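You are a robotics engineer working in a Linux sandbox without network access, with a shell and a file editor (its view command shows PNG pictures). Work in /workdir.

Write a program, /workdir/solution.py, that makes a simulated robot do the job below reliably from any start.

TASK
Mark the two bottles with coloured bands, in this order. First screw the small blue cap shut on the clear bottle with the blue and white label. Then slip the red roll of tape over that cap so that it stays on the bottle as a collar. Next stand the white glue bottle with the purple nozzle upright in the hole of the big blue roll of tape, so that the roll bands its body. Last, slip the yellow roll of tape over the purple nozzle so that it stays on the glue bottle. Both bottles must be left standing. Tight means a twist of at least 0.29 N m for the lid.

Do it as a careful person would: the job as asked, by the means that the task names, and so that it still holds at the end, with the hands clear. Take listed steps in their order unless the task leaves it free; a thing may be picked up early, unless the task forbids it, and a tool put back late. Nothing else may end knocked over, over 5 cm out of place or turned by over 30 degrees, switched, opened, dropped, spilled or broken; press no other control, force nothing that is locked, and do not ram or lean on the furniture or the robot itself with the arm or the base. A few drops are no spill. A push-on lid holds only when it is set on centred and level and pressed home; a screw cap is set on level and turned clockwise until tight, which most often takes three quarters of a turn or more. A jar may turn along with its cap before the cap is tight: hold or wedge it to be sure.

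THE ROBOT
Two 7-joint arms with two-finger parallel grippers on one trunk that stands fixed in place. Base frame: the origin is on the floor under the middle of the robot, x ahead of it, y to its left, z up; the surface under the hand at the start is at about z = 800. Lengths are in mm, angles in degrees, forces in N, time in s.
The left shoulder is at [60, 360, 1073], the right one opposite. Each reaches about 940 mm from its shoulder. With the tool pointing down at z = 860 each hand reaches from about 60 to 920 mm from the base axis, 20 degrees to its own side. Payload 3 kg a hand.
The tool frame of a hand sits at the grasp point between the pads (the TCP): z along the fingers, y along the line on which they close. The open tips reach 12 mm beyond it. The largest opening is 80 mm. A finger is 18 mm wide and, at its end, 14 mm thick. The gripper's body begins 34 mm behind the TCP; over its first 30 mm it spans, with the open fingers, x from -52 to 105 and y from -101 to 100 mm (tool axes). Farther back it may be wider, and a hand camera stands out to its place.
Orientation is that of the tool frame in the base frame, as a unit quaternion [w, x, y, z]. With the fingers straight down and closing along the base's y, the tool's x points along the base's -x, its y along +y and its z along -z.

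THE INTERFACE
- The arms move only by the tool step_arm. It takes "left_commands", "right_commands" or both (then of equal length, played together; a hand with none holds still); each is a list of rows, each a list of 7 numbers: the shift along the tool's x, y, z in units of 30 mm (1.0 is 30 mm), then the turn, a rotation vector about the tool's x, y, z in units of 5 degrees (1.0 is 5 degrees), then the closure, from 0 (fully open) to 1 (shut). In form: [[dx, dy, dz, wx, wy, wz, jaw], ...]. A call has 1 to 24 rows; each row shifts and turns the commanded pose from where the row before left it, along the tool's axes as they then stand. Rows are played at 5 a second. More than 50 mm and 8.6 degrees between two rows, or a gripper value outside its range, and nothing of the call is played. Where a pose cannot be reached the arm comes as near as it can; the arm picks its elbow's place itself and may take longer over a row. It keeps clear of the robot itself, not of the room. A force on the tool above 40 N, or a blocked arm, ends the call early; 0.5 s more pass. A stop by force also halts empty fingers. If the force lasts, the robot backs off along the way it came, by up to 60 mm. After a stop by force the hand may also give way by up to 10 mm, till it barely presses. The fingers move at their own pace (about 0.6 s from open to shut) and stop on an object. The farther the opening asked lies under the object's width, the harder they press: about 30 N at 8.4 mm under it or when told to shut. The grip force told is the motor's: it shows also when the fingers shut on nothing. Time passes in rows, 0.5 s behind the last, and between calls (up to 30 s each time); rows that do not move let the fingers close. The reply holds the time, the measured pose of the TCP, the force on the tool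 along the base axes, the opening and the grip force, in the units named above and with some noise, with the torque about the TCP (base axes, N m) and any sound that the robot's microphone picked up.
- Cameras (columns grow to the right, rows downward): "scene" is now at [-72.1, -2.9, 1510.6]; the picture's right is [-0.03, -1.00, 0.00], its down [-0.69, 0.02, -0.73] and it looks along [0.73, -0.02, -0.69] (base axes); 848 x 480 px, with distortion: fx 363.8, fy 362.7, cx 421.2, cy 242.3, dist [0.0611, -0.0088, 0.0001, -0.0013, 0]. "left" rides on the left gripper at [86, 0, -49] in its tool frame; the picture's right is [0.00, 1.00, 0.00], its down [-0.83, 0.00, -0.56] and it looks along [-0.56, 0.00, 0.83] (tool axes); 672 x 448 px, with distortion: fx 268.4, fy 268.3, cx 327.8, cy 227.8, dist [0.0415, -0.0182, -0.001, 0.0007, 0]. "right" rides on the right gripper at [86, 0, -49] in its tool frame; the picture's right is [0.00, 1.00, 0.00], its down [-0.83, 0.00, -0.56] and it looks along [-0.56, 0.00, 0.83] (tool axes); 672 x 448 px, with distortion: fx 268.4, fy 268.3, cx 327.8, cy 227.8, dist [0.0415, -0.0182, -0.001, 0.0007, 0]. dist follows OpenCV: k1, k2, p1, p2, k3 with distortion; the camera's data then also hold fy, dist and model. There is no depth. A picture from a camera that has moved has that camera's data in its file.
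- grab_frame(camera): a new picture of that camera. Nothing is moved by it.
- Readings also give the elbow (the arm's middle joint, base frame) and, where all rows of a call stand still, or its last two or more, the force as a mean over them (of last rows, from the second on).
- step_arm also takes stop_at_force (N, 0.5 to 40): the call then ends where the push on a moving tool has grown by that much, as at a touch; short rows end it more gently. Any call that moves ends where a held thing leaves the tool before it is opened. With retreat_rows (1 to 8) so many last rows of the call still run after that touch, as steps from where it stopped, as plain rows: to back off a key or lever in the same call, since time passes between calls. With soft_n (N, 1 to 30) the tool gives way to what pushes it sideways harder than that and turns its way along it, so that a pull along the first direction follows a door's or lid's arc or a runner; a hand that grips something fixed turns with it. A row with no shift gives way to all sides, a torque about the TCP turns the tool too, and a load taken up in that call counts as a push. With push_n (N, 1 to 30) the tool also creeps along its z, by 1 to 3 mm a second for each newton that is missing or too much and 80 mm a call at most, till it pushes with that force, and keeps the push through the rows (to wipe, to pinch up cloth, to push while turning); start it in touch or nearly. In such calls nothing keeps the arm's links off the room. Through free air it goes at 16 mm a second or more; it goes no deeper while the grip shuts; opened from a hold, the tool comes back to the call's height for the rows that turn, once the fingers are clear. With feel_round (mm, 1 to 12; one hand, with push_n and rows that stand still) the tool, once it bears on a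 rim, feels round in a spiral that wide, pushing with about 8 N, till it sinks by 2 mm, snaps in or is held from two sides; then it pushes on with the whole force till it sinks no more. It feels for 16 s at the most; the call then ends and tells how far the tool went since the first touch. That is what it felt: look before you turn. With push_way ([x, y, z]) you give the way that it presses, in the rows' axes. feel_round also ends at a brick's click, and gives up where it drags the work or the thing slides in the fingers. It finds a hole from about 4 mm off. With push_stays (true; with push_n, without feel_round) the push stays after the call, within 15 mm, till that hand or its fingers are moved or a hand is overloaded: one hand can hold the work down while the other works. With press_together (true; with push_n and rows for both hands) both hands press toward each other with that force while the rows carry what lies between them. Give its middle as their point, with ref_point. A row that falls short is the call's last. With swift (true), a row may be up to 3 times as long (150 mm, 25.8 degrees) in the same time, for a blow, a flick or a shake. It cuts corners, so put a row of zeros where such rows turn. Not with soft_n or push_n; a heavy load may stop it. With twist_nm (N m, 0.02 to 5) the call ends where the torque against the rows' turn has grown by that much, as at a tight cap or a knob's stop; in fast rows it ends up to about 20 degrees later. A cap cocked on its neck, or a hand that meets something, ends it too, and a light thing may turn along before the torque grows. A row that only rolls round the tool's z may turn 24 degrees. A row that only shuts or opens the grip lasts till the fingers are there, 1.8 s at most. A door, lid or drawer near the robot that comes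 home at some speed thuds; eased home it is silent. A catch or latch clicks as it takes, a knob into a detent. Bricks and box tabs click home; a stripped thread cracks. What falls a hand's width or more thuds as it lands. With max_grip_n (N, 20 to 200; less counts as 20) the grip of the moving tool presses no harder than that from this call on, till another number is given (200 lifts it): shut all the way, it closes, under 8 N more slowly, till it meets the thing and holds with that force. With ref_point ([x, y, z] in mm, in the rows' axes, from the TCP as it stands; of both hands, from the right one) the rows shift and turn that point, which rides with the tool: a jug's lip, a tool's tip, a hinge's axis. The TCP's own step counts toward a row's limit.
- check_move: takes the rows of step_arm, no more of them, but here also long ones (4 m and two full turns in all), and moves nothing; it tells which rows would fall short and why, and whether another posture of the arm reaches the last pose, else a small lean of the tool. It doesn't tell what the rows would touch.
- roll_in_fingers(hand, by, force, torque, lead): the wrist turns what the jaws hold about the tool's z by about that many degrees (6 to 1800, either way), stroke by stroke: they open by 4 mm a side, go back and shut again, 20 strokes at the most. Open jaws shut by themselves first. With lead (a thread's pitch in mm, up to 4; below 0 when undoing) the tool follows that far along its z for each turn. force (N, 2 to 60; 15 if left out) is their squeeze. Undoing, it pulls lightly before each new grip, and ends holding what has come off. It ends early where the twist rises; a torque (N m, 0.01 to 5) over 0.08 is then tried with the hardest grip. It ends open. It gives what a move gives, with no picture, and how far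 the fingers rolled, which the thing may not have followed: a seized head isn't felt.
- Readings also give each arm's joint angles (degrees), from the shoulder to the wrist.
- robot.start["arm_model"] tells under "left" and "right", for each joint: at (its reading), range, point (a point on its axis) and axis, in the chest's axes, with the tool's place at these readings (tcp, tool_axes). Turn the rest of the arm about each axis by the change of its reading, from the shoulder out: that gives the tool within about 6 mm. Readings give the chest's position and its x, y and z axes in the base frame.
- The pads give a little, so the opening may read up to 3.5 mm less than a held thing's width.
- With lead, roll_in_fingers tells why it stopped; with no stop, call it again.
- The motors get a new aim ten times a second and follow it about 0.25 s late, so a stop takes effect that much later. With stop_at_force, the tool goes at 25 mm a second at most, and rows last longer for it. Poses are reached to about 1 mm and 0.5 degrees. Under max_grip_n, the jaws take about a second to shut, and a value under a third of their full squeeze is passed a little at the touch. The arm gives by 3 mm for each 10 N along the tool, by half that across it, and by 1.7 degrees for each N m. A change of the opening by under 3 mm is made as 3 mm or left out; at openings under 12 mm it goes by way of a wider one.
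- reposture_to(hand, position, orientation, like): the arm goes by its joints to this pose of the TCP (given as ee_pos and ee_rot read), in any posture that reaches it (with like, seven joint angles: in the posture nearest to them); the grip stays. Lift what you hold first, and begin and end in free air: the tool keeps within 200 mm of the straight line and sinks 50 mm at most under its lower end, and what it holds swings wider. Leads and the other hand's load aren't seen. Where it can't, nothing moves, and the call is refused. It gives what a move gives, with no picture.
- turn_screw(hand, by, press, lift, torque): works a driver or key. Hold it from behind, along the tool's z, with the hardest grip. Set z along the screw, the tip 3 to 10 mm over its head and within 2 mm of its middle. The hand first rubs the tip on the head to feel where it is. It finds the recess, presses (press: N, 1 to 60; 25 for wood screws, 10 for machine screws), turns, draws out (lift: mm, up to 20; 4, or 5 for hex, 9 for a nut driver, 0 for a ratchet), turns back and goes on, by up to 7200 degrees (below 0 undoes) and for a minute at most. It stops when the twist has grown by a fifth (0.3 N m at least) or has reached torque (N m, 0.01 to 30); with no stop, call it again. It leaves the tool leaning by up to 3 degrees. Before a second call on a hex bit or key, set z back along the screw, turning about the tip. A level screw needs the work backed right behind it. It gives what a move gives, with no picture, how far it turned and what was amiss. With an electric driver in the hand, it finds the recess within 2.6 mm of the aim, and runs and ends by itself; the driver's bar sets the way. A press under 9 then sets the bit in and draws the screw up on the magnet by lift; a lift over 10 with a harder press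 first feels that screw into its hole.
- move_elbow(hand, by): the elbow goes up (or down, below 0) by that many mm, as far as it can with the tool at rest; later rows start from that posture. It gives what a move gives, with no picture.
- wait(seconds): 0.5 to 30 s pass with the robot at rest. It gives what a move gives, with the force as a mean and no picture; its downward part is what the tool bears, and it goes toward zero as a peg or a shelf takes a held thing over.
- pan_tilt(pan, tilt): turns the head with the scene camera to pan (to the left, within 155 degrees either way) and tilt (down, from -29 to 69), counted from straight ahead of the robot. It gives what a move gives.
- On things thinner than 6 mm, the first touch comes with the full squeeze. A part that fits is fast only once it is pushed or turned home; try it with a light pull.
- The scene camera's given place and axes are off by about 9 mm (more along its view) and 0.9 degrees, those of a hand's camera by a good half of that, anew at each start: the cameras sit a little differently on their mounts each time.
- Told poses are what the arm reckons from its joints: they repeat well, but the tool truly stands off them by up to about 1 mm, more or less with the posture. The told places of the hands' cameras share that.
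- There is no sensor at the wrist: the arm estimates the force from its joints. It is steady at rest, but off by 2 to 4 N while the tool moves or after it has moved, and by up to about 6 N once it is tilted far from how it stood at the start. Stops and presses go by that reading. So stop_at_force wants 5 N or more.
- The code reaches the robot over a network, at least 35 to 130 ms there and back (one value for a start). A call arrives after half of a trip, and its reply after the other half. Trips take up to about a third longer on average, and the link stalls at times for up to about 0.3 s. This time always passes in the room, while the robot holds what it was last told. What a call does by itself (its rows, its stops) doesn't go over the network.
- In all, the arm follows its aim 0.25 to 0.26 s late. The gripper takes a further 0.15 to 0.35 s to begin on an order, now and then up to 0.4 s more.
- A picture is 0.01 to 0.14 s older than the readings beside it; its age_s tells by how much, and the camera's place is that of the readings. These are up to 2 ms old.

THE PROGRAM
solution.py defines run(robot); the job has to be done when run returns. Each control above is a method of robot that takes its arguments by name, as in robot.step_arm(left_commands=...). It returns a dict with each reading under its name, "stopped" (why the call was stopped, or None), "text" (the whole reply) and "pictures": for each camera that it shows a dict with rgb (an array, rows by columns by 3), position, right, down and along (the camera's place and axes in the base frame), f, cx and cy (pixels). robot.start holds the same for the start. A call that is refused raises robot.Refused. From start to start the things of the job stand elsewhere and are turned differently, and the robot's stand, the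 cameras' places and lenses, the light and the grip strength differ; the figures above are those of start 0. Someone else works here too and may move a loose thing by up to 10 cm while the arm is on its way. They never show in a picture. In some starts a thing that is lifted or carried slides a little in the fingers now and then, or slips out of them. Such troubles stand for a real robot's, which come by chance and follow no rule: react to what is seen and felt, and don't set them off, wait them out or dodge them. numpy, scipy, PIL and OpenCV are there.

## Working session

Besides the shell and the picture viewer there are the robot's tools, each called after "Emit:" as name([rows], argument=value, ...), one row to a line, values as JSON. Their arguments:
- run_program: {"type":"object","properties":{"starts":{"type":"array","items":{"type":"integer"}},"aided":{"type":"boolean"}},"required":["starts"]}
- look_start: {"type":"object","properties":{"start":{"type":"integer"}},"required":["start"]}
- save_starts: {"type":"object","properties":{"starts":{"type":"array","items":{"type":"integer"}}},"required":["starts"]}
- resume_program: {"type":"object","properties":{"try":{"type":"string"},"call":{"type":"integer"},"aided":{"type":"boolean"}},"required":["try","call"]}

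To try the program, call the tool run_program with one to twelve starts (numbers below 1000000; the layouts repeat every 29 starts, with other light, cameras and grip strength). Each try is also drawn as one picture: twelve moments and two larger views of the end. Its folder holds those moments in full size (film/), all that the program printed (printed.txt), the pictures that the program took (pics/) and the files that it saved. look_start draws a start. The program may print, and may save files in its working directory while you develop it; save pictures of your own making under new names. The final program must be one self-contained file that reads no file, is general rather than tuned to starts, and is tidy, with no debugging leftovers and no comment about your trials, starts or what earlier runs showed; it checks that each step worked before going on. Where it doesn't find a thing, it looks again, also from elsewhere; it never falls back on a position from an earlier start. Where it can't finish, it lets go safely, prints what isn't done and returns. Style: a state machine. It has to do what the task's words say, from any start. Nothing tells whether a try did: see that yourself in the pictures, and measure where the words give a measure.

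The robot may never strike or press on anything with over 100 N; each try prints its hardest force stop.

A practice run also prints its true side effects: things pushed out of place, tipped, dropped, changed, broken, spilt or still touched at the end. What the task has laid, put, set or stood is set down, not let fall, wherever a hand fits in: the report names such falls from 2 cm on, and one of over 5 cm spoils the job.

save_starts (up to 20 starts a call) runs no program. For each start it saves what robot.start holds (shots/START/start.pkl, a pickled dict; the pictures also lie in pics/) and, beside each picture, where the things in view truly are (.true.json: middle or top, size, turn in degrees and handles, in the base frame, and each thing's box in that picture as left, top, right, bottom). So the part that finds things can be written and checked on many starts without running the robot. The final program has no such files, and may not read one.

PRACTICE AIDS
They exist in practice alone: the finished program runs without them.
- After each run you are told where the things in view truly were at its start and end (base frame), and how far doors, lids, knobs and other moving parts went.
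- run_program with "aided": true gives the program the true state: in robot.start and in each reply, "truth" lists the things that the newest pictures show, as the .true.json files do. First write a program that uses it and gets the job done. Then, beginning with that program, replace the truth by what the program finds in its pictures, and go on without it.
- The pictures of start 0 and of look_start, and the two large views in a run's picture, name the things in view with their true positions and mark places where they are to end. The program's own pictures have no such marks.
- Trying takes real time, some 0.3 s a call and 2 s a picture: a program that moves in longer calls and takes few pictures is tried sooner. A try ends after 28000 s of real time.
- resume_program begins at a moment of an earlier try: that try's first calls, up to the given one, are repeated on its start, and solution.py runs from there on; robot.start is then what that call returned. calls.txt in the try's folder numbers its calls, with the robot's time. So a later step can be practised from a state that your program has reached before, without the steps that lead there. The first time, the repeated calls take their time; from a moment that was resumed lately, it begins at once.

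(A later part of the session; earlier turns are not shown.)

```bash
cd /workdir && ls && wc -l src/*.py dev/*.py && cat mk.sh && cat src/00_head.py src/10_vision.py
```

```text
dev
mk.sh
pics
runs
shots
solution.py
src
start0
tab.py
v
   58 src/00_head.py
  251 src/10_vision.py
   27 src/15_calib.py
  237 src/20_arm.py
  164 src/30_bench.py
  117 src/40_plan.py
  338 src/50_job.py
   55 dev/base.py
   21 dev/cam.py
   26 dev/ct.py
   19 dev/k1.py
   27 dev/kin.py
   25 dev/lib.py
   15 dev/m1.py
   10 dev/m2.py
   12 dev/mont.py
   17 dev/survey_test.py
   15 dev/t1.py
   22 dev/t2.py
   18 dev/t3.py
   77 dev/tail.py
   28 dev/vt.py
   12 dev/zoom.py
 1591 total
#!/bin/sh
cd /workdir
if [ "$1" = final ]; then cat src/*.py > solution.py; else cat src/*.py dev/tail.py > solution.py; fi
python3 -c "import solution"
"""Band two bottles: screw the cap on, collar it, stand the glue in the big roll, band its nozzle.

The job is a state machine (class Job). Things are found with the hand cameras by fitting the
outlines of round bodies to colour edges. Grasps are chosen with a model of the arms that keeps
them clear of everything seen. Lengths are in mm, angles in degrees, all in the base frame.
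"""
import itertools
from copy import copy
from dataclasses import dataclass, replace
from enum import Enum

import cv2
import numpy as np
from scipy.optimize import least_squares
from scipy.spatial.distance import cdist
from scipy.spatial.transform import Rotation

TABLE = 800.0
UP = np.array([0.0, 0.0, 1.0])
HANDS = ("left", "right")


def unit(v):
    return v / np.linalg.norm(v)


def turned(vector):
    """The rotation matrix of a rotation vector in degrees."""
    return cv2.Rodrigues(np.radians(np.asarray(vector, float)))[0]


def turn_of(matrix):
    """The rotation vector, in degrees, of a rotation matrix."""
    return Rotation.from_matrix(matrix).as_rotvec(degrees=True)


def tool_axes(yaw, lean=0.0):
    """Tool axes with the camera looking towards yaw and the fingers leant that way from straight down."""
    return turned([0, 0, yaw]) @ turned([0, -lean, 0]) @ np.diag([-1.0, 1.0, -1.0])


def heading(yaw):
    return np.array([np.cos(np.radians(yaw)), np.sin(np.radians(yaw)), 0.0])


def at_height(xy, z):
    return np.array([xy[0], xy[1], z], float)


def apart(a, b):
    """The level distance between two points."""
    return float(np.hypot(a[0] - b[0], a[1] - b[1]))


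def bearing(a, b):
    """The level direction from a to b."""
    return float(np.degrees(np.arctan2(b[1] - a[1], b[0] - a[0])))


# ---------------------------------------------------------------------------------- seeing

@dataclass(frozen=True)
class Shape:
    """The coloured part of a round thing: convex pieces made of (radius, height) circles."""
    colour: str
    pieces: tuple
    face: tuple             # inner radius, outer radius and height of the face seen from above
    hole: bool = False      # the face's inner rim is a sharp colour edge too


SHAPES = {
    "cap": Shape("blue", (((14.0, 0), (14.0, 15.2), (13.2, 16.2)),), (0, 14, 16)),
    "neck": Shape("blue", (((14.2, 130.0), (14.2, 132.2)),), (11.3, 14.2, 131)),
    "capped": Shape("blue", (((14.2, 130.0), (14.0, 151.4), (13.2, 152.4)),), (0, 14, 152)),
    "red": Shape("red", (((31.0, 0), (31.0, 19)),), (20.3, 31, 19), True),
    "yellow": Shape("yellow", (((31.0, 0), (31.0, 19)),), (20.3, 31, 19), True),
    "big": Shape("blue", (((56.0, 0), (56.0, 25)),), (40.3, 56, 25), True),
    "glue": Shape("purple", (((13.7, 134.5), (13.7, 149), (7, 152.5)), ((6.5, 152.5), (3.4, 175))), (0, 13.7, 150)),
}
AROUND = np.linspace(0, 2 * np.pi, 60, endpoint=False)


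def circle(radius, height):
    return np.c_[radius * np.cos(AROUND), radius * np.sin(AROUND), np.full(len(AROUND), height)]


def sample(image, uv):
    uv = uv.astype(np.float32)
    if uv.ndim == 2:
        return sample(image, uv[None])[0]
    return cv2.remap(image, uv[..., 0], uv[..., 1], cv2.INTER_LINEAR, borderMode=cv2.BORDER_REPLICATE)


@dataclass
class Pose:
    """Where a round thing is: the middle of its foot and its own axes (z along its length)."""
    foot: np.ndarray
    axes: np.ndarray

    @classmethod
    def upright(cls, xy, z=TABLE):
        return cls(at_height(xy, z), np.eye(3))

    @property
    def tilt(self):
        return float(np.degrees(np.arccos(np.clip(self.axes[2, 2], -1, 1))))

    def points(self, own):
        return own @ self.axes.T + self.foot

    def nudged(self, step, pivot=0.0):
        """Shifted by step[:3] along its own axes and tilted by step[3:] about the point at that height."""
        axes = self.axes @ turned([step[3], step[4], 0])
        return Pose(self.points(step[:3]) + pivot * (self.axes[:, 2] - axes[:, 2]), axes)

    def carried(self, position, axes):
        """This pose, given in a frame at that position with those axes, in the base frame."""
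        return Pose(position + axes @ self.foot, axes @ self.axes)

    def within(self, position, axes):
        """This pose in the frame at that position with those axes."""
        return Pose((self.foot - position) @ axes, axes.T @ self.axes)


class View:
    """One picture with its camera; mount is the correction of the camera's told place."""

    def __init__(self, picture, mount):
        self.picture = picture
        self.told = np.array([picture["right"], picture["down"], picture["along"]], float)
        self.position, self.axes = self.corrected(mount)
        rgb = cv2.GaussianBlur(picture["rgb"].astype(np.float32), (0, 0), 0.7)
        self.rgb = rgb / self.white(rgb)
        self.hidden = np.zeros(rgb.shape[:2], np.uint8)
        self.maps = {}

    @staticmethod
    def white(rgb):
        """The colour of the bench: the brighter half of the nearly grey pixels."""
        pixels = rgb[::4, ::4].reshape(-1, 3)
        top = pixels.max(1)
        chroma = (top - pixels.min(1)) / (top + 1)
        lit = top > 0.45 * np.percentile(top, 97)
        grey = pixels[lit & (chroma <= max(0.3, np.percentile(chroma[lit], 20)))]
        return np.median(grey[grey.sum(1) >= np.median(grey.sum(1))], axis=0) + 1

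    def corrected(self, mount):
        return self.picture["position"] + mount[:3] @ self.told, turned(mount[3:]) @ self.told

    def project(self, points, mount=None):
        """Pixels of base-frame points; those behind the camera land far outside the picture."""
        position, axes = (self.position, self.axes) if mount is None else self.corrected(mount)
        p = self.picture
        local = (points - position) @ axes.T
        depth = np.maximum(local[..., 2], 1e-3)
        x, y = np.clip(local[..., 0] / depth, -1.9, 1.9), np.clip(local[..., 1] / depth, -1.4, 1.4)
        k1, k2, p1, p2, k3 = p["dist"]
        r2 = np.minimum(x * x + y * y, 2.6)
        gain = 1 + r2 * (k1 + r2 * (k2 + r2 * k3))
        return np.stack([p["f"] * (x * gain + 2 * p1 * x * y + p2 * (r2 + 2 * x * x)) + p["cx"],
                         p["fy"] * (y * gain + 2 * p2 * x * y + p1 * (r2 + 2 * y * y)) + p["cy"]], -1)

    def shows(self, uv, border=4):
        rows, cols = self.hidden.shape
        inside = (uv[..., 0] > border) & (uv[..., 0] < cols - 1 - border) \
            & (uv[..., 1] > border) & (uv[..., 1] < rows - 1 - border)
        return inside & (sample(self.hidden, uv) == 0)

    def hide(self, points):
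        """Marks what lies behind the convex body round these points as not to be seen."""
        hull = cv2.convexHull(np.round(self.project(points)).astype(np.int32))
        cv2.fillConvexPoly(self.hidden, hull, 255)
        cv2.polylines(self.hidden, [hull], True, 255, 5)

    def colour(self, name):
        """How much of a colour each pixel holds: as an amount (for edges) and from 0 to 1."""
        if name not in self.maps:
            r, g, b = self.rgb.transpose(2, 0, 1)
            amount, pure, full = {
                "blue": lambda: (b - r, np.minimum(b - r, 5 * (g - r)), 0.45),
                "red": lambda: (r - g, r - np.maximum(g, b) - np.maximum(g - b, 0), 0.45),
                "yellow": lambda: (g - b, np.minimum(g - b, 3 * (g - b) - 3 * (r - g)), 0.50),
                "purple": lambda: ((r + b) / 2 - g, np.minimum(r, b) - g, 0.20),
            }[name]()
            self.maps[name] = amount, np.clip(pure / (self.rgb.max(2) + 0.08) / full, 0, 1)
        return self.maps[name]

    def outline(self, shape, pose):
        """Points on the thing's outline in its own frame, and the picture's outward normals there."""
        hulls, parts = [], []
        for piece in shape.pieces:
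            own = np.vstack([circle(*c) for c in piece])
            uv = self.project(pose.points(own)).astype(np.float32)
            order = cv2.convexHull(uv, returnPoints=False)[:, 0]
            order = np.r_[order, order[0]]
            along = np.r_[0, np.cumsum(np.linalg.norm(np.diff(uv[order], axis=0), axis=1))]
            steps = np.linspace(0, along[-1], int(np.clip(along[-1] / 2, 24, 100)), endpoint=False)
            parts.append(np.stack([np.interp(steps, along, own[order, k]) for k in range(3)], 1))
            hulls.append(uv[order])
        if shape.hole:
            parts.append(circle(shape.face[0], shape.face[2]))
        points, normals = [], []
        for i, own in enumerate(parts):
            uv = self.project(pose.points(own))
            tangent = np.roll(uv, -1, 0) - np.roll(uv, 1, 0)
            normal = tangent[:, ::-1] * [1, -1] / (np.linalg.norm(tangent, axis=1)[:, None] + 1e-9)
            normal *= np.sign(np.sum(normal * (uv - uv.mean(0)))) * (1 if i < len(hulls) else -1)
            keep = self.shows(uv)
            for j, hull in enumerate(hulls):
                if i < len(hulls) and i != j:
                    keep &= np.array([cv2.pointPolygonTest(hull, tuple(p), True) < -1 for p in uv])
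            points.append(own[keep])
            normals.append(normal[keep])
        points = np.vstack(points)
        return points, np.vstack(normals), len(points) / sum(map(len, parts))

    def edges(self, colour, uv, normals, reach):
        """Where the colour ends along each normal, within reach pixels, and whether it ends at all."""
        amount, share = self.colour(colour)
        offsets = np.arange(-reach - 2, reach + 2.01, 0.5)
        grid = uv[:, None] + offsets[None, :, None] * normals[:, None]
        profile, held = sample(amount, grid), sample(share, grid)
        fall = np.maximum(profile[:, :-2] - profile[:, 2:], 0)
        offsets = offsets[1:-1]
        best = np.argmax((fall * np.exp(-0.5 * (offsets / reach) ** 2))[:, 3:-3], axis=1) + 3
        rows = np.arange(len(uv))
        near = best[:, None] + np.arange(-3, 4)
        weight = fall[rows[:, None], near] ** 2 + 1e-12
        shift = (weight * offsets[near]).sum(1) / weight.sum(1)
        inner, outer = held[rows, best - 2], held[rows, best + 4]
        return uv + shift[:, None] * normals, (inner > 0.25) & (outer < 0.7 * inner)

    def fit(self, name, guess, slack, reach=8.0):
        """Fits a shape near a guess; slack is how far shift (3) and tilt (2) may be off. May give None."""
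        shape, slack = SHAPES[name], np.asarray(slack, float)
        pivot = np.mean([height for _, height in shape.pieces[0]])
        step = np.zeros(5)
        for span in (reach, reach, max(0.6 * reach, 3), max(0.3 * reach, 3), 2.5, 2.0):
            own, normals, in_view = self.outline(shape, guess.nudged(step, pivot))
            if len(own) < 12:
                return None
            found, good = self.edges(shape.colour, self.project(guess.nudged(step, pivot).points(own)), normals, span)
            if good.sum() < 8:
                return None

            def misses(s):
                return np.sum((self.project(guess.nudged(s, pivot).points(own)) - found) * normals, 1)

            miss = misses(step)
            slope = np.stack([(misses(step + 0.1 * e) - miss) / 0.1 for e in np.eye(5)], 1)
            change = np.zeros(5)
            for _ in range(4):
                weight = 0.3 * good / (1 + ((miss + slope @ change) / (0.35 * span)) ** 2) ** 2
                change = -np.linalg.solve(slope.T @ (weight[:, None] * slope) + np.diag(slack ** -2),
                                          slope.T @ (weight * miss) + step / slack ** 2)
            step = step + change
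        pose = guess.nudged(step, pivot)
        good &= np.abs(miss + slope @ change) < 1.3
        face = self.project(pose.points(circle((shape.face[0] + shape.face[1]) / 2, shape.face[2])))
        filled = sample(self.colour(shape.colour)[1], face)[self.shows(face)]
        quality = good.mean() * (np.mean(filled > 0.25) if len(filled) else 1)
        return Sighting(name, pose, float(quality), in_view, self, own[good], normals[good], found[good])

    def candidates(self, name, foot, middle, half, count):
        """The likeliest places of an upright thing with its foot at that height, within a box."""
        shape = SHAPES[name]
        inner, outer, height = shape.face
        cell = 1.0 if outer - inner < 5 else 2.0
        xs, ys = (np.arange(m - h - outer, m + h + outer, cell) for m, h in zip(middle, half))
        uv = self.project(np.stack(np.broadcast_arrays(xs[:, None], ys[None], foot + height), -1))
        flat = sample(self.colour(shape.colour)[1], uv) * self.shows(uv, 0)
        ticks = np.arange(-int(outer / cell) - 4, int(outer / cell) + 5) * cell
        radius = np.hypot(ticks[:, None], ticks[None])
        face = (radius >= inner) & (radius <= outer)
        round_it = (radius > outer + cell) & (radius <= outer + 4 * cell)
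        kernel = face / face.sum() - 0.7 * round_it / round_it.sum()
        if inner:
            within = (radius < inner - cell) & (radius > inner - 5 * cell)
            kernel -= 0.5 * within / within.sum()
        score = cv2.filter2D(flat.astype(np.float32), -1, kernel, borderType=cv2.BORDER_CONSTANT)
        places = []
        while len(places) < count and score.max() > 0.12:
            i, j = np.unravel_index(np.argmax(score), score.shape)
            places.append((xs[i], ys[j]))
            cv2.circle(score, (int(j), int(i)), int(outer / cell), 0, -1)
        return places

    def search(self, name, middle, half, foot=TABLE, rise=1.0):
        """Sightings of an upright thing within a box, the best first; rise is the slack of its height."""
        fits = [self.fit(name, Pose.upright(xy, foot), [20, 20, rise, 0.01, 0.01])
                for xy in self.candidates(name, foot, middle, half, 6)]
        return sorted((s for s in fits if s), key=lambda s: -s.worth)


@dataclass
class Sighting:
    name: str
    pose: Pose
    quality: float          # the share of the outline in view that lies on a colour edge
    in_view: float          # the share of the outline that the picture can show
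    view: View
    own: np.ndarray         # the matched outline points, their normals and the edges found
    normals: np.ndarray
    found: np.ndarray

    @property
    def worth(self):
        return self.quality * min(1.0, 0.3 + self.in_view)
```

```bash
cd /workdir && cat src/15_calib.py src/20_arm.py
```

```text
def agreeing(sightings, within):
    """The group of sightings, one for each picture, that agree best on a place."""
    groups = []
    for seed in sightings:
        group = {}
        for s in sorted(sightings, key=lambda s: s.worth):
            if apart(s.pose.foot, seed.pose.foot) < within:
                group[id(s.view)] = s
        groups.append(list(group.values()))
    return max(groups, key=lambda group: sum(s.worth ** 4 for s in group), default=[])


def calibrate(groups, mount):
    """The camera's mount that explains best the groups of sightings, each of one thing that stood still."""
    def misses(x):
        parts = [x[:3] / 6, x[3:6] / 0.6]
        for group, (px, py, pz) in zip(groups, x[6:].reshape(-1, 3)):
            parts.append([pz / 0.5])
            for s in group:
                uv = s.view.project(s.own + [px, py, TABLE + pz], x[:6])
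                parts.append(np.sum((uv - s.found) * s.normals, 1) * 4 / np.sqrt(len(uv)))
        return np.concatenate(parts)

    places = [[*np.median([s.pose.foot[:2] for s in group], axis=0), 0] for group in groups]
    return least_squares(misses, np.r_[mount, np.ravel(places)], loss="soft_l1", f_scale=0.3, x_scale="jac").x[:6]



# ---------------------------------------------------------------------------------- moving

def box_points(xs, ys, zs, gap=22.0):
    """Points on the faces of a box."""
    ticks = [np.linspace(a, b, int(np.ceil((b - a) / gap)) + 1) for a, b in (xs, ys, zs)]
    return np.array([p for p in itertools.product(*ticks) if any(v in (t[0], t[-1]) for v, t in zip(p, ticks))])


def finger_points(opening, side):
    """Corners of one finger in the tool frame, from its tip on."""
    layers = ((11, 0, 14), (-9, 0, 15), (-24, 10, 25), (-35, 10, 25))
    return np.array([[x, side * (opening / 2 + y), z] for z, *ys in layers for y in ys for x in (-9, 9)], float)


def balls(points, radius):
    points = np.array(points, float)
    return np.c_[points, np.full(len(points), radius)]


# The gripper's body, the box on it, its camera and the last link, as balls in the tool frame.
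HAND_BALLS = np.vstack([
    balls(box_points((-19, 19), (-98, 98), (-108, -38)), 4),
    balls(box_points((-50, -28), (-15, 15), (-80, -49)), 2),
    balls([(x, y, z) for x, z in ((105, -69), (94, -53), (75, -64), (87, -80), (55, -84)) for y in (-14, 0, 14)], 3),
    balls([(0, 0, z) for z in (-150, -185, -220, -255)], 46),
    balls([(x, y, -135) for x, y in ((0, -75), (0, 75), (-18, -45), (18, -45), (-18, 45), (18, 45))], 22),
])
FINGER_BALLS = 2 * len(finger_points(0, 1))


class Setback(Exception):
    """A step did not go as planned; the state machine looks again and tries anew."""


@dataclass(frozen=True)
class Stance:
    """A pose of a hand whose fingers close level: its TCP, the way its camera faces, and its lean."""
    position: np.ndarray
    yaw: float
    lean: float = 0.0

    @property
    def axes(self):
        return tool_axes(self.yaw, self.lean)

    def shifted(self, shift):
        return replace(self, position=self.position + shift)

    def at_height(self, z):
        return replace(self, position=at_height(self.position, z))

    def sighting(self, point, rise):
        """The stance, that much above a point, from which the camera sees it past the fingers."""
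        camera = self.axes @ [86, 0, -49]
        ahead = (rise + camera[2]) * np.tan(np.radians(min(self.lean + 20, 38)))
        return replace(self, position=at_height(point - camera - ahead * heading(self.yaw), point[2] + rise))


def between(start, goals, pace, turn):
    """The stances along straight lines through the goals, at most pace mm and turn degrees apart."""
    stances = []
    for goal in goals:
        shift, yaw, lean = goal.position - start.position, goal.yaw - start.yaw, goal.lean - start.lean
        count = int(np.ceil(max(np.linalg.norm(shift) / pace, np.hypot(yaw, lean) / turn, 1e-6)))
        stances += [Stance(start.position + share * shift, start.yaw + share * yaw, start.lean + share * lean)
                    for share in np.arange(1, count + 1) / count]
        start = goal
    return stances


class Link:
    """The robot's controls, keeping the newest readings."""

    def __init__(self, robot):
        self.robot, self.readings = robot, robot.start

    def call(self, control, **arguments):
        try:
            self.readings = getattr(self.robot, control)(**arguments)
        except self.robot.Refused as refusal:
            raise Setback(f"{control} was refused: {refusal}") from None
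        return self.readings

    def picture(self, camera):
        return self.robot.grab_frame(camera=camera)["pictures"][camera]


class Model:
    """Forward and inverse kinematics of one arm, for many postures at once."""

    def __init__(self, start, hand):
        told = start["arm_model"][hand]
        origin, chest = np.array(start["chest position"]), np.array(start["chest axes"])
        self.side = 1 if hand == "left" else -1
        self.rest, self.limits = np.array(told["at"]), np.array(told["range"])
        self.points = np.array(told["point"]) @ chest + origin
        self.axes = np.array([unit(a) for a in np.array(told["axis"]) @ chest])
        self.tcp, self.tool = np.array(told["tcp"]) @ chest + origin, (np.array(told["tool_axes"]) @ chest).T
        self.shoulder = self.points[0]

    def forward(self, q):
        """TCP, tool axes, and a point on each joint's axis with that axis."""
        frame, shift = np.tile(np.eye(3), (len(q), 1, 1)), np.zeros((len(q), 3))
        points, axes = [], []
        for point, axis, angle in zip(self.points, self.axes, np.radians(q - self.rest).T):
            points.append(frame @ point + shift)
            axes.append(frame @ axis)
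            cross = np.cross(np.eye(3), axis)
            angle = angle[:, None, None]
            frame = frame @ (np.eye(3) + np.sin(angle) * cross + (1 - np.cos(angle)) * (cross @ cross))
            shift = points[-1] - frame @ point
        return frame @ self.tcp + shift, frame @ self.tool, np.stack(points, 1), np.stack(axes, 1)

    def inverse(self, stances):
        """Elbow-up postures for the stances, and the room (degrees) each leaves to a limit or a stretched arm."""
        position, axes = np.array([s.position for s in stances]), np.array([s.axes for s in stances])
        inward = [-self.side * bearing(self.shoulder, s.position) for s in stances]
        q = np.array([[i - 4, 30, 5, 95, 0, 60, i + self.side * s.yaw] for i, s in zip(inward, stances)])
        for _ in range(30):
            tcp, tool, points, joints = self.forward(q)
            miss = np.c_[(position - tcp) / 300, Rotation.from_matrix(axes @ tool.transpose(0, 2, 1)).as_rotvec()]
            slope = np.concatenate([np.cross(joints, tcp[:, None] - points) / 300, joints], 2)
            damped = slope.transpose(0, 2, 1) @ slope + 1e-3 * np.eye(6)
            step = np.degrees(slope @ np.linalg.solve(damped, miss[..., None]))[..., 0]
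            q += step * np.minimum(1, 15 / (np.abs(step).max(1) + 1e-9))[:, None]
        room = np.minimum(np.minimum(q - self.limits[:, 0], self.limits[:, 1] - q).min(1) - 7, q[:, 3] - 44)
        return q, np.where(np.abs(miss).max(1) < 0.003, room, -99)

    def body(self, q, opening):
        """Balls (x, y, z, radius) that cover the arm; the fingers' come first."""
        tcp, tool, points, joints = self.forward(q)
        own = np.vstack([balls(finger_points(opening, -1), 1), balls(finger_points(opening, 1), 1), HAND_BALLS])
        hand = np.einsum("nij,kj->nki", tool, own[:, :3]) + tcp[:, None]
        elbow, wrist = points[:, 3], points[:, 4]
        back = joints[:, 4] * np.sign(np.sum(joints[:, 4] * (elbow - wrist), 1))[:, None]
        bulge = -self.side * joints[:, 5]
        links = [(wrist, 62), (wrist + 70 * bulge, 64), (wrist + 70 * back + 70 * bulge, 55),
                 (wrist + 140 * back + 50 * bulge, 58), (wrist + 215 * back + 15 * bulge, 64), (wrist + 290 * back, 66),
                 (elbow + 50 * joints[:, 3], 70), (elbow - 50 * joints[:, 3], 70), (points[:, 2], 70)]
        centres = np.concatenate([hand, np.stack([c for c, _ in links], 1)], 1)
        radii = np.r_[own[:, 3], [r for _, r in links]]
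        return np.concatenate([centres, np.broadcast_to(radii[None, :, None], (*centres.shape[:2], 1))], 2)


class Arm:
    """One arm with its gripper and its camera."""

    def __init__(self, link, hand):
        self.link, self.hand = link, hand
        self.model = Model(link.readings, hand)
        self.side = self.model.side
        self.jaw = float(np.clip(1 - self.opening / 80, 0, 1))
        self.mount = np.zeros(6)
        self.load = None
        self.yaws = self.side * np.arange(-210.0, 106, 15)
        self.home = Stance(np.array([450.0, self.side * 420, 1200]), 0)

    def read(self, name):
        return np.array(self.link.readings[f"{self.hand}_{name}"], float)

    @property
    def position(self):
        return self.read("ee_pos")

    @property
    def axes(self):
        return Rotation.from_quat(np.roll(self.read("ee_rot"), -1)).as_matrix()

    @property
    def stance(self):
        _, across, along = self.axes.T
        middle = self.yaws.mean()
        yaw = (np.degrees(np.arctan2(-across[0], across[1])) - middle + 180) % 360 - 180 + middle
        return Stance(self.position, yaw, np.degrees(np.arctan2(along @ heading(yaw), -along[2])))

    @property
    def joints(self):
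        return self.read("joint angles")

    @property
    def opening(self):
        return float(self.read("gripper_width"))

    def play(self, rows, **options):
        """Plays rows of shift (mm) and turn (degrees) in the tool's axes; gives why it stopped early, if it did."""
        rows = [[*map(float, np.r_[row[:3] / 30, row[3:] / 5]), self.jaw] for row in np.array(rows, float)]
        for first in range(0, len(rows), 24):
            reply = self.link.call("step_arm", **{f"{self.hand}_commands": rows[first:first + 24]}, **options)
            if reply["stopped"]:
                return reply["stopped"]
        return None

    def follow(self, goals, pace=35.0, turn=8.0, **options):
        """Moves through the goal stances and comes to rest; gives why it stopped early, if it did."""
        poses = [(self.position, self.axes)] + [(s.position, s.axes) for s in between(self.stance, goals, pace, turn)]
        rows = [np.r_[(p1 - p0) @ a0, turn_of(a0.T @ a1)] for (p0, a0), (p1, a1) in zip(poses, poses[1:])]
        return self.play(rows + [np.zeros(6)], **options)

    def go(self, *goals, **options):
        """Like follow, for moves that must arrive."""
        stopped = self.follow(goals, **options)
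        off = np.linalg.norm(self.position - goals[-1].position), np.linalg.norm(turn_of(goals[-1].axes.T @ self.axes))
        if stopped or off[0] > 8 or off[1] > 3:
            raise Setback(f"the {self.hand} hand did not arrive: {stopped or 'it fell short'}")

    def trim(self, goal):
        """Takes out what is left of the error after a move."""
        for _ in range(2):
            if np.linalg.norm(self.position - goal.position) > 0.45:
                self.go(goal)

    def gate(self, goal):
        """A stance high above the bench and well within reach, from which a goal is approached."""
        shoulder = self.model.shoulder
        out = min(apart(shoulder, goal.position), 650)
        return replace(goal, position=at_height(shoulder + out * heading(bearing(shoulder, goal.position)), TABLE + 330))

    def reposture(self, goal):
        """Goes by the joints to a stance high above the bench, in the posture that the model expects."""
        like = self.model.inverse([goal])[0][0]
        quaternion = np.roll(Rotation.from_matrix(goal.axes).as_quat(), 1)
        self.link.call("reposture_to", hand=self.hand, position=goal.position.tolist(),
                       orientation=quaternion.tolist(), like=like.tolist())

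    def set_jaws(self, opening):
        self.jaw = float(np.clip(1 - opening / 80, 0, 1))
        self.play([np.zeros(6)] * 3)

    def look(self):
        view = View(self.link.picture(self.hand), self.mount)
        for side in (-1, 1):
            corners = finger_points(self.opening, side) @ self.axes.T + self.position
            view.hide(corners[:8])
            view.hide(corners[4:])
        return view
```

```bash
cd /workdir && cat src/30_bench.py src/40_plan.py
```

```text
# ---------------------------------------------------------------------------------- planning

@dataclass(frozen=True)
class Thing:
    label: str
    solids: tuple           # stacked cylinders (radius, bottom, top) that cover it
    width: float            # between the pads
    grip: float             # the height of the TCP over its foot
    mark: float             # the height of what the camera aims at

    @property
    def radius(self):
        return self.solids[0][0]

    @property
    def height(self):
        return self.solids[-1][2]

    @property
    def opening(self):
        return min(self.width + 26, 80)

    @property
    def points(self):
        return np.vstack([circle(r, z)[::5] for r, *ends in self.solids for z in np.linspace(*ends, 3)])


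THINGS = {
    "cap": Thing("blue cap", ((14, 0, 16),), 28, 16, 16),
    "bottle": Thing("clear bottle", ((28, 0, 108), (22, 108, 120), (14.5, 120, 153)), 28, 151, 135),
    "red": Thing("red roll", ((31, 0, 19),), 62, 16, 19),
    "yellow": Thing("yellow roll", ((31, 0, 19),), 62, 16, 19),
    "big": Thing("big blue roll", ((56, 0, 25),), 18, 22, 25),
    "glue": Thing("glue bottle", ((34, 0, 105), (24, 105, 120), (15, 120, 152), (6, 152, 175)), 30, 147, 150),
}
CLEAR = TABLE + 235         # a TCP at this height is above all things
CLUTTER_TOP = TABLE + 60
LEANS = (0, -15, 15, -30, 30, -45, 45)


class Bench:
    """Where the things are, and where the bench is bare."""
    CELL = 5.0
    CORNER = np.array([400.0, -800.0])

    def __init__(self):
        self.poses = {}
        self.other_arm = None
        self.edge = 0.0
        self.free = np.full((160, 320), 99.0, np.float32)

    def chart(self, views):
        """Works out, for each spot, how far the nearest clutter or edge is."""
        cells = np.indices(self.free.shape).transpose(1, 2, 0) * self.CELL + self.CORNER
        points = np.dstack([cells, np.full(self.free.shape, TABLE)])
        shown, bare = np.zeros(self.free.shape), np.zeros(self.free.shape)
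        for view in views:
            for name in self.poses:
                view.hide(self.poses[name].points(THINGS[name].points * 1.1))
            uv = view.project(points)
            rgb = sample(view.rgb, uv)
            steep = ((view.position[2] - TABLE) / np.linalg.norm(points - view.position, axis=2)) ** 4
            shown += steep * view.shows(uv)
            bare += steep * view.shows(uv) * (rgb.min(2) > 0.42) * (rgb.min(2) > 0.8 * rgb.max(2))
        taken = cv2.morphologyEx(np.uint8(bare < 0.4 * shown), cv2.MORPH_OPEN, np.ones((2, 2), np.uint8))
        self.free = cv2.distanceTransform(1 - taken, cv2.DIST_L2, 5) * self.CELL
        self.edge = self.CORNER[0] + self.CELL * np.median(np.argmax(self.free > 15, axis=0))

    def bare(self, points):
        """The width of the bare bench round points."""
        return sample(self.free, ((points[..., :2] - self.CORNER) / self.CELL)[..., ::-1])

    def clutter_gap(self, cover):
        """How far balls stay from the clutter; what lies before the bench's edge is no clutter."""
        gap = np.maximum(self.bare(cover), cover[..., 2] - CLUTTER_TOP) - cover[..., 3]
        return np.where(cover[..., 0] > self.edge + 30, gap, 99)

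    def gap(self, cover, names):
        """How far balls stay from the things named."""
        gap = np.full(cover.shape[:-1], 99.0)
        for name in names:
            pose = self.poses[name]
            own = (cover[..., :3] - pose.foot) @ pose.axes
            level = np.hypot(own[..., 0], own[..., 1])
            for radius, bottom, top in THINGS[name].solids:
                out, over = level - radius, np.maximum(bottom - own[..., 2], own[..., 2] - top)
                apart_by = np.hypot(np.maximum(out, 0), np.maximum(over, 0)) + np.minimum(np.maximum(out, over), 0)
                gap = np.minimum(gap, apart_by - cover[..., 3])
        return gap

    def supposing(self, other_arm=None, **poses):
        """The bench as it would be with things elsewhere, or with the other arm over it."""
        bench = copy(self)
        bench.poses, bench.other_arm = {**self.poses, **poses}, other_arm
        return bench

    def spots(self, name, around, within):
        """Free spots for a thing on the bare bench, the nearest to a point first."""
        ticks = np.arange(-within, within + 1, 20.0)
        points = np.array([at_height(around, TABLE) + [x, y, 0] for x in ticks for y in ticks if np.hypot(x, y) <= within])
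        cover = balls(points + 10 * UP, THINGS[name].radius)[None]
        roomy = (self.bare(cover)[0] > THINGS[name].radius + 18) & (self.gap(cover, set(self.poses) - {name})[0] > 30)
        return sorted(points[roomy], key=lambda point: apart(point, around))

    def rate(self, arm, stances, opening, near=(), load=None):
        """A mark for each stance, -inf where it can't be taken; the hand may come close to the things in near."""
        marks = np.full(len(stances), -np.inf)
        q, room = arm.model.inverse(stances)
        reached = np.flatnonzero(room > 0)
        if not len(reached):
            return marks
        cover = arm.model.body(q[reached], opening)
        near = set(near) - {load and load.name}
        others = set(self.poses) - near - {load and load.name}
        gap = self.gap(cover, others).min(1)
        if load:
            own = load.pose.points(THINGS[load.name].points)
            held = np.array([balls(own @ stances[i].axes.T + stances[i].position, 0) for i in reached])
            gap = np.minimum(gap, self.gap(held, others).min(1))
        if self.other_arm is not None:
            spans = [(cdist(own[:, :3], self.other_arm[:, :3]) - own[:, 3:] - self.other_arm[:, 3]).min() for own in cover]
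            gap = np.minimum(gap, np.array(spans) - 5)
        over_bench = cover[..., 2] - cover[..., 3] - TABLE
        possible = (gap > 5) & (over_bench[:, :FINGER_BALLS].min(1) > 0.5) & (over_bench[:, FINGER_BALLS:].min(1) > 4) \
            & (self.gap(cover[:, FINGER_BALLS:], near).min(1) > 1)
        mark = 1.5 * np.minimum(gap, 30) + 2 * np.clip(self.clutter_gap(cover).min(1), 0, 10) \
            + 0.8 * np.minimum(room[reached], 15)
        marks[reached[possible]] = mark[possible]
        return marks

    def rate_yaws(self, arm, point, lean, opening, visit, near=(), load=None):
        """The stances at a point with their marks; visit gives the stances that have to go with one."""
        sites = [Stance(point, yaw, lean) for yaw in arm.yaws]
        marks = self.rate(arm, [s for site in sites for s in visit(site)], opening, near, load).reshape(len(sites), -1)
        return sites, marks.min(1) - 0.03 * np.abs(arm.yaws - bearing(arm.model.shoulder, point) + arm.side * 30)

    def choose(self, *arguments):
        """The best of those stances, and its mark."""
        sites, marks = self.rate_yaws(*arguments)
        return sites[np.argmax(marks)], marks.max()

    def route(self, arm, goal, near=(), heights=(CLEAR, CLEAR + 70)):
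        """Stances that lead up, across and down to a goal, as low and as straight as is safe."""
        start = arm.stance
        middle = (start.position + goal.position) / 2
        aside = np.cross(UP, heading(bearing(start.position, goal.position)))
        inward = heading(bearing(middle, arm.model.shoulder))
        best, best_mark = None, -np.inf
        for height in heights:
            first, last = (s.at_height(max(height, s.position[2])) for s in (start, goal))
            for shift in (0 * aside, 70 * aside, -70 * aside, 140 * aside, -140 * aside, 100 * inward, 200 * inward):
                spot = at_height(middle + shift, max(first.position[2], last.position[2]))
                across = [replace(first, position=spot), replace(last, position=spot), last] if shift.any() else [last]
                mark = self.rate(arm, between(first, across, 25, 15), arm.opening, near, arm.load).min()
                mark = min(mark, 65) - 0.04 * np.linalg.norm(shift) - 0.15 * (height - heights[0])
                if mark > best_mark:
                    best, best_mark = [first, *across, goal], mark
                if best_mark >= 62:
                    return best
        if best is None:
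            raise Setback(f"there is no free way for the {arm.hand} hand")
        return best


@dataclass(frozen=True)
class Step:
    """One thing to be put on a base or, as an errand, on a spot of the bench."""
    thing: str
    base: str = None
    seat: float = 0.0       # the height of the thing's foot over the bench when it is in place
    rim: float = 4.0        # the height at which its foot can first touch the base
    rise: float = 0.0       # how far over the base's mark the TCP is for aiming
    play: float = 4.0       # how far off the middle it still goes on
    spot: tuple = None


STEPS = (Step("cap", "bottle", 138.5, 148, 75, 0.7), Step("red", "bottle", 121, 152, 85, 2.8),
         Step("glue", "big", 0, 28, 168, 2.0), Step("yellow", "glue", 121, 175, 80, 3.0))


@dataclass
class Load:
    """A held thing, in the tool frame: where it is, and where the camera saw it at that time."""
    name: str
    pose: Pose
    seen: Pose = None

    @property
    def lean(self):
        """The lean of the hand that holds the thing upright."""
        x, _, z = self.pose.axes[:, 2]
        return float(np.degrees(np.arctan2(-x, -z)))


class Planner(Bench):
    """Chooses hands and stances for the steps of the job."""
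    HOLD = 93               # the height at which the bottle's body is held from the side

    def __init__(self, arms):
        super().__init__()
        self.arms = arms

    def mark(self, name):
        return self.poses[name].points(UP * THINGS[name].mark)

    def seat(self, step):
        return at_height(self.poses[step.base].foot if step.base else step.spot, TABLE + step.seat)

    def pick_stance(self, arm, name, lean):
        thing, mark = THINGS[name], self.mark(name)
        return self.choose(arm, self.poses[name].points(UP * thing.grip), lean, thing.opening,
                           lambda s: [s, s.shifted(30 * UP), s.at_height(CLEAR), s.sighting(mark, 75), arm.gate(s)], [name])

    def place_stance(self, arm, step, load):
        def visit(seat):
            site = seat.shifted(-seat.axes @ load.pose.foot)
            stances = [site.shifted(4 * UP), site.shifted(45 * UP), site.at_height(CLEAR)]
            if step.base:
                stances.append(site.sighting(self.mark(step.base), step.rise))
            return stances

        near = [step.base] if step.base else []
        seat, rating = self.choose(arm, self.seat(step), load.lean, THINGS[step.thing].opening, visit, near, load)
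        return seat.shifted(-seat.axes @ load.pose.foot), rating

    def transfer(self, step):
        """The arm and the stance for picking a thing up so that it can also be put in place, or None."""
        best, best_rating = None, -np.inf
        for arm, lean in itertools.product(self.arms, LEANS):
            site, rating = self.pick_stance(arm, step.thing, lean)
            if rating > -np.inf:
                pose = Pose(self.poses[step.thing].foot, turned(UP * site.yaw)).within(site.position, site.axes)
                rating += self.place_stance(arm, step, Load(step.thing, pose))[1] - 0.6 * abs(lean)
                if rating > best_rating:
                    best, best_rating = (arm, site), rating
        return best

    def errand(self, name, helps):
        """A step that brings a thing to a spot between the arms where the test helps is passed, or None."""
        foot, tried = self.poses[name].foot, []
        spots = self.spots(name, (self.edge + 100, 0), 260)
        spots.sort(key=lambda s: max(apart(s, arm.model.shoulder) for arm in self.arms) + 0.3 * apart(s, foot))
        for spot in spots:
            if len(tried) < 25 and all(apart(spot, other) > 25 for other in tried + [foot]):
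                tried.append(spot)
                step = Step(name, spot=tuple(spot))
                if helps(self.supposing(**{name: Pose.upright(spot)})) and self.transfer(step):
                    return step
        return None

    @staticmethod
    def way_in(hold):
        """The stances by which a hand comes down beside the bottle and closes in on its axis from the side."""
        before = hold.shifted(-70 * heading(hold.yaw) + 20 * UP)
        return [before.at_height(CLEAR + 45), before, hold.shifted(-5 * heading(hold.yaw))]

    def best_stroke(self, arm):
        """The rating, the first stance and the arc of the best clockwise stroke on the cap."""
        point, strokes = self.poses["bottle"].points(UP * THINGS["bottle"].grip), []
        for lean in (0, 15, 30):
            sites = [Stance(point, yaw, lean) for yaw in np.sort(arm.yaws)[::-1]]
            ratings = self.rate(arm, sites, 44, ["bottle"])
            for i, site in enumerate(sites):
                lowest = np.minimum.accumulate(ratings[i:i + 7])
                strokes += [(lowest[n] + 6 * n - 0.4 * lean, site, 15 * n) for n in range(3, len(lowest))]
        return max(strokes, key=lambda stroke: stroke[0])

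    def tightening(self):
        """The hand that holds the bottle with its stance, and the other with its stroke on the cap; or None."""
        best, best_rating = None, 100
        for holder, turner in (self.arms, self.arms[::-1]):
            holds, ratings = self.rate_yaws(holder, self.poses["bottle"].points(UP * self.HOLD), 75, 80,
                                            lambda s: [*self.way_in(s), holder.gate(s)], ["bottle"])
            for i in np.argsort(-ratings)[:min(3, np.isfinite(ratings).sum())]:
                body = holder.model.body(holder.model.inverse(self.way_in(holds[i])[-1:])[0], 56)[0]
                rating, site, arc = self.supposing(body).best_stroke(turner)
                if rating + ratings[i] > best_rating:
                    best, best_rating = (holder, holds[i], turner, site, arc), rating + ratings[i]
        return best
```

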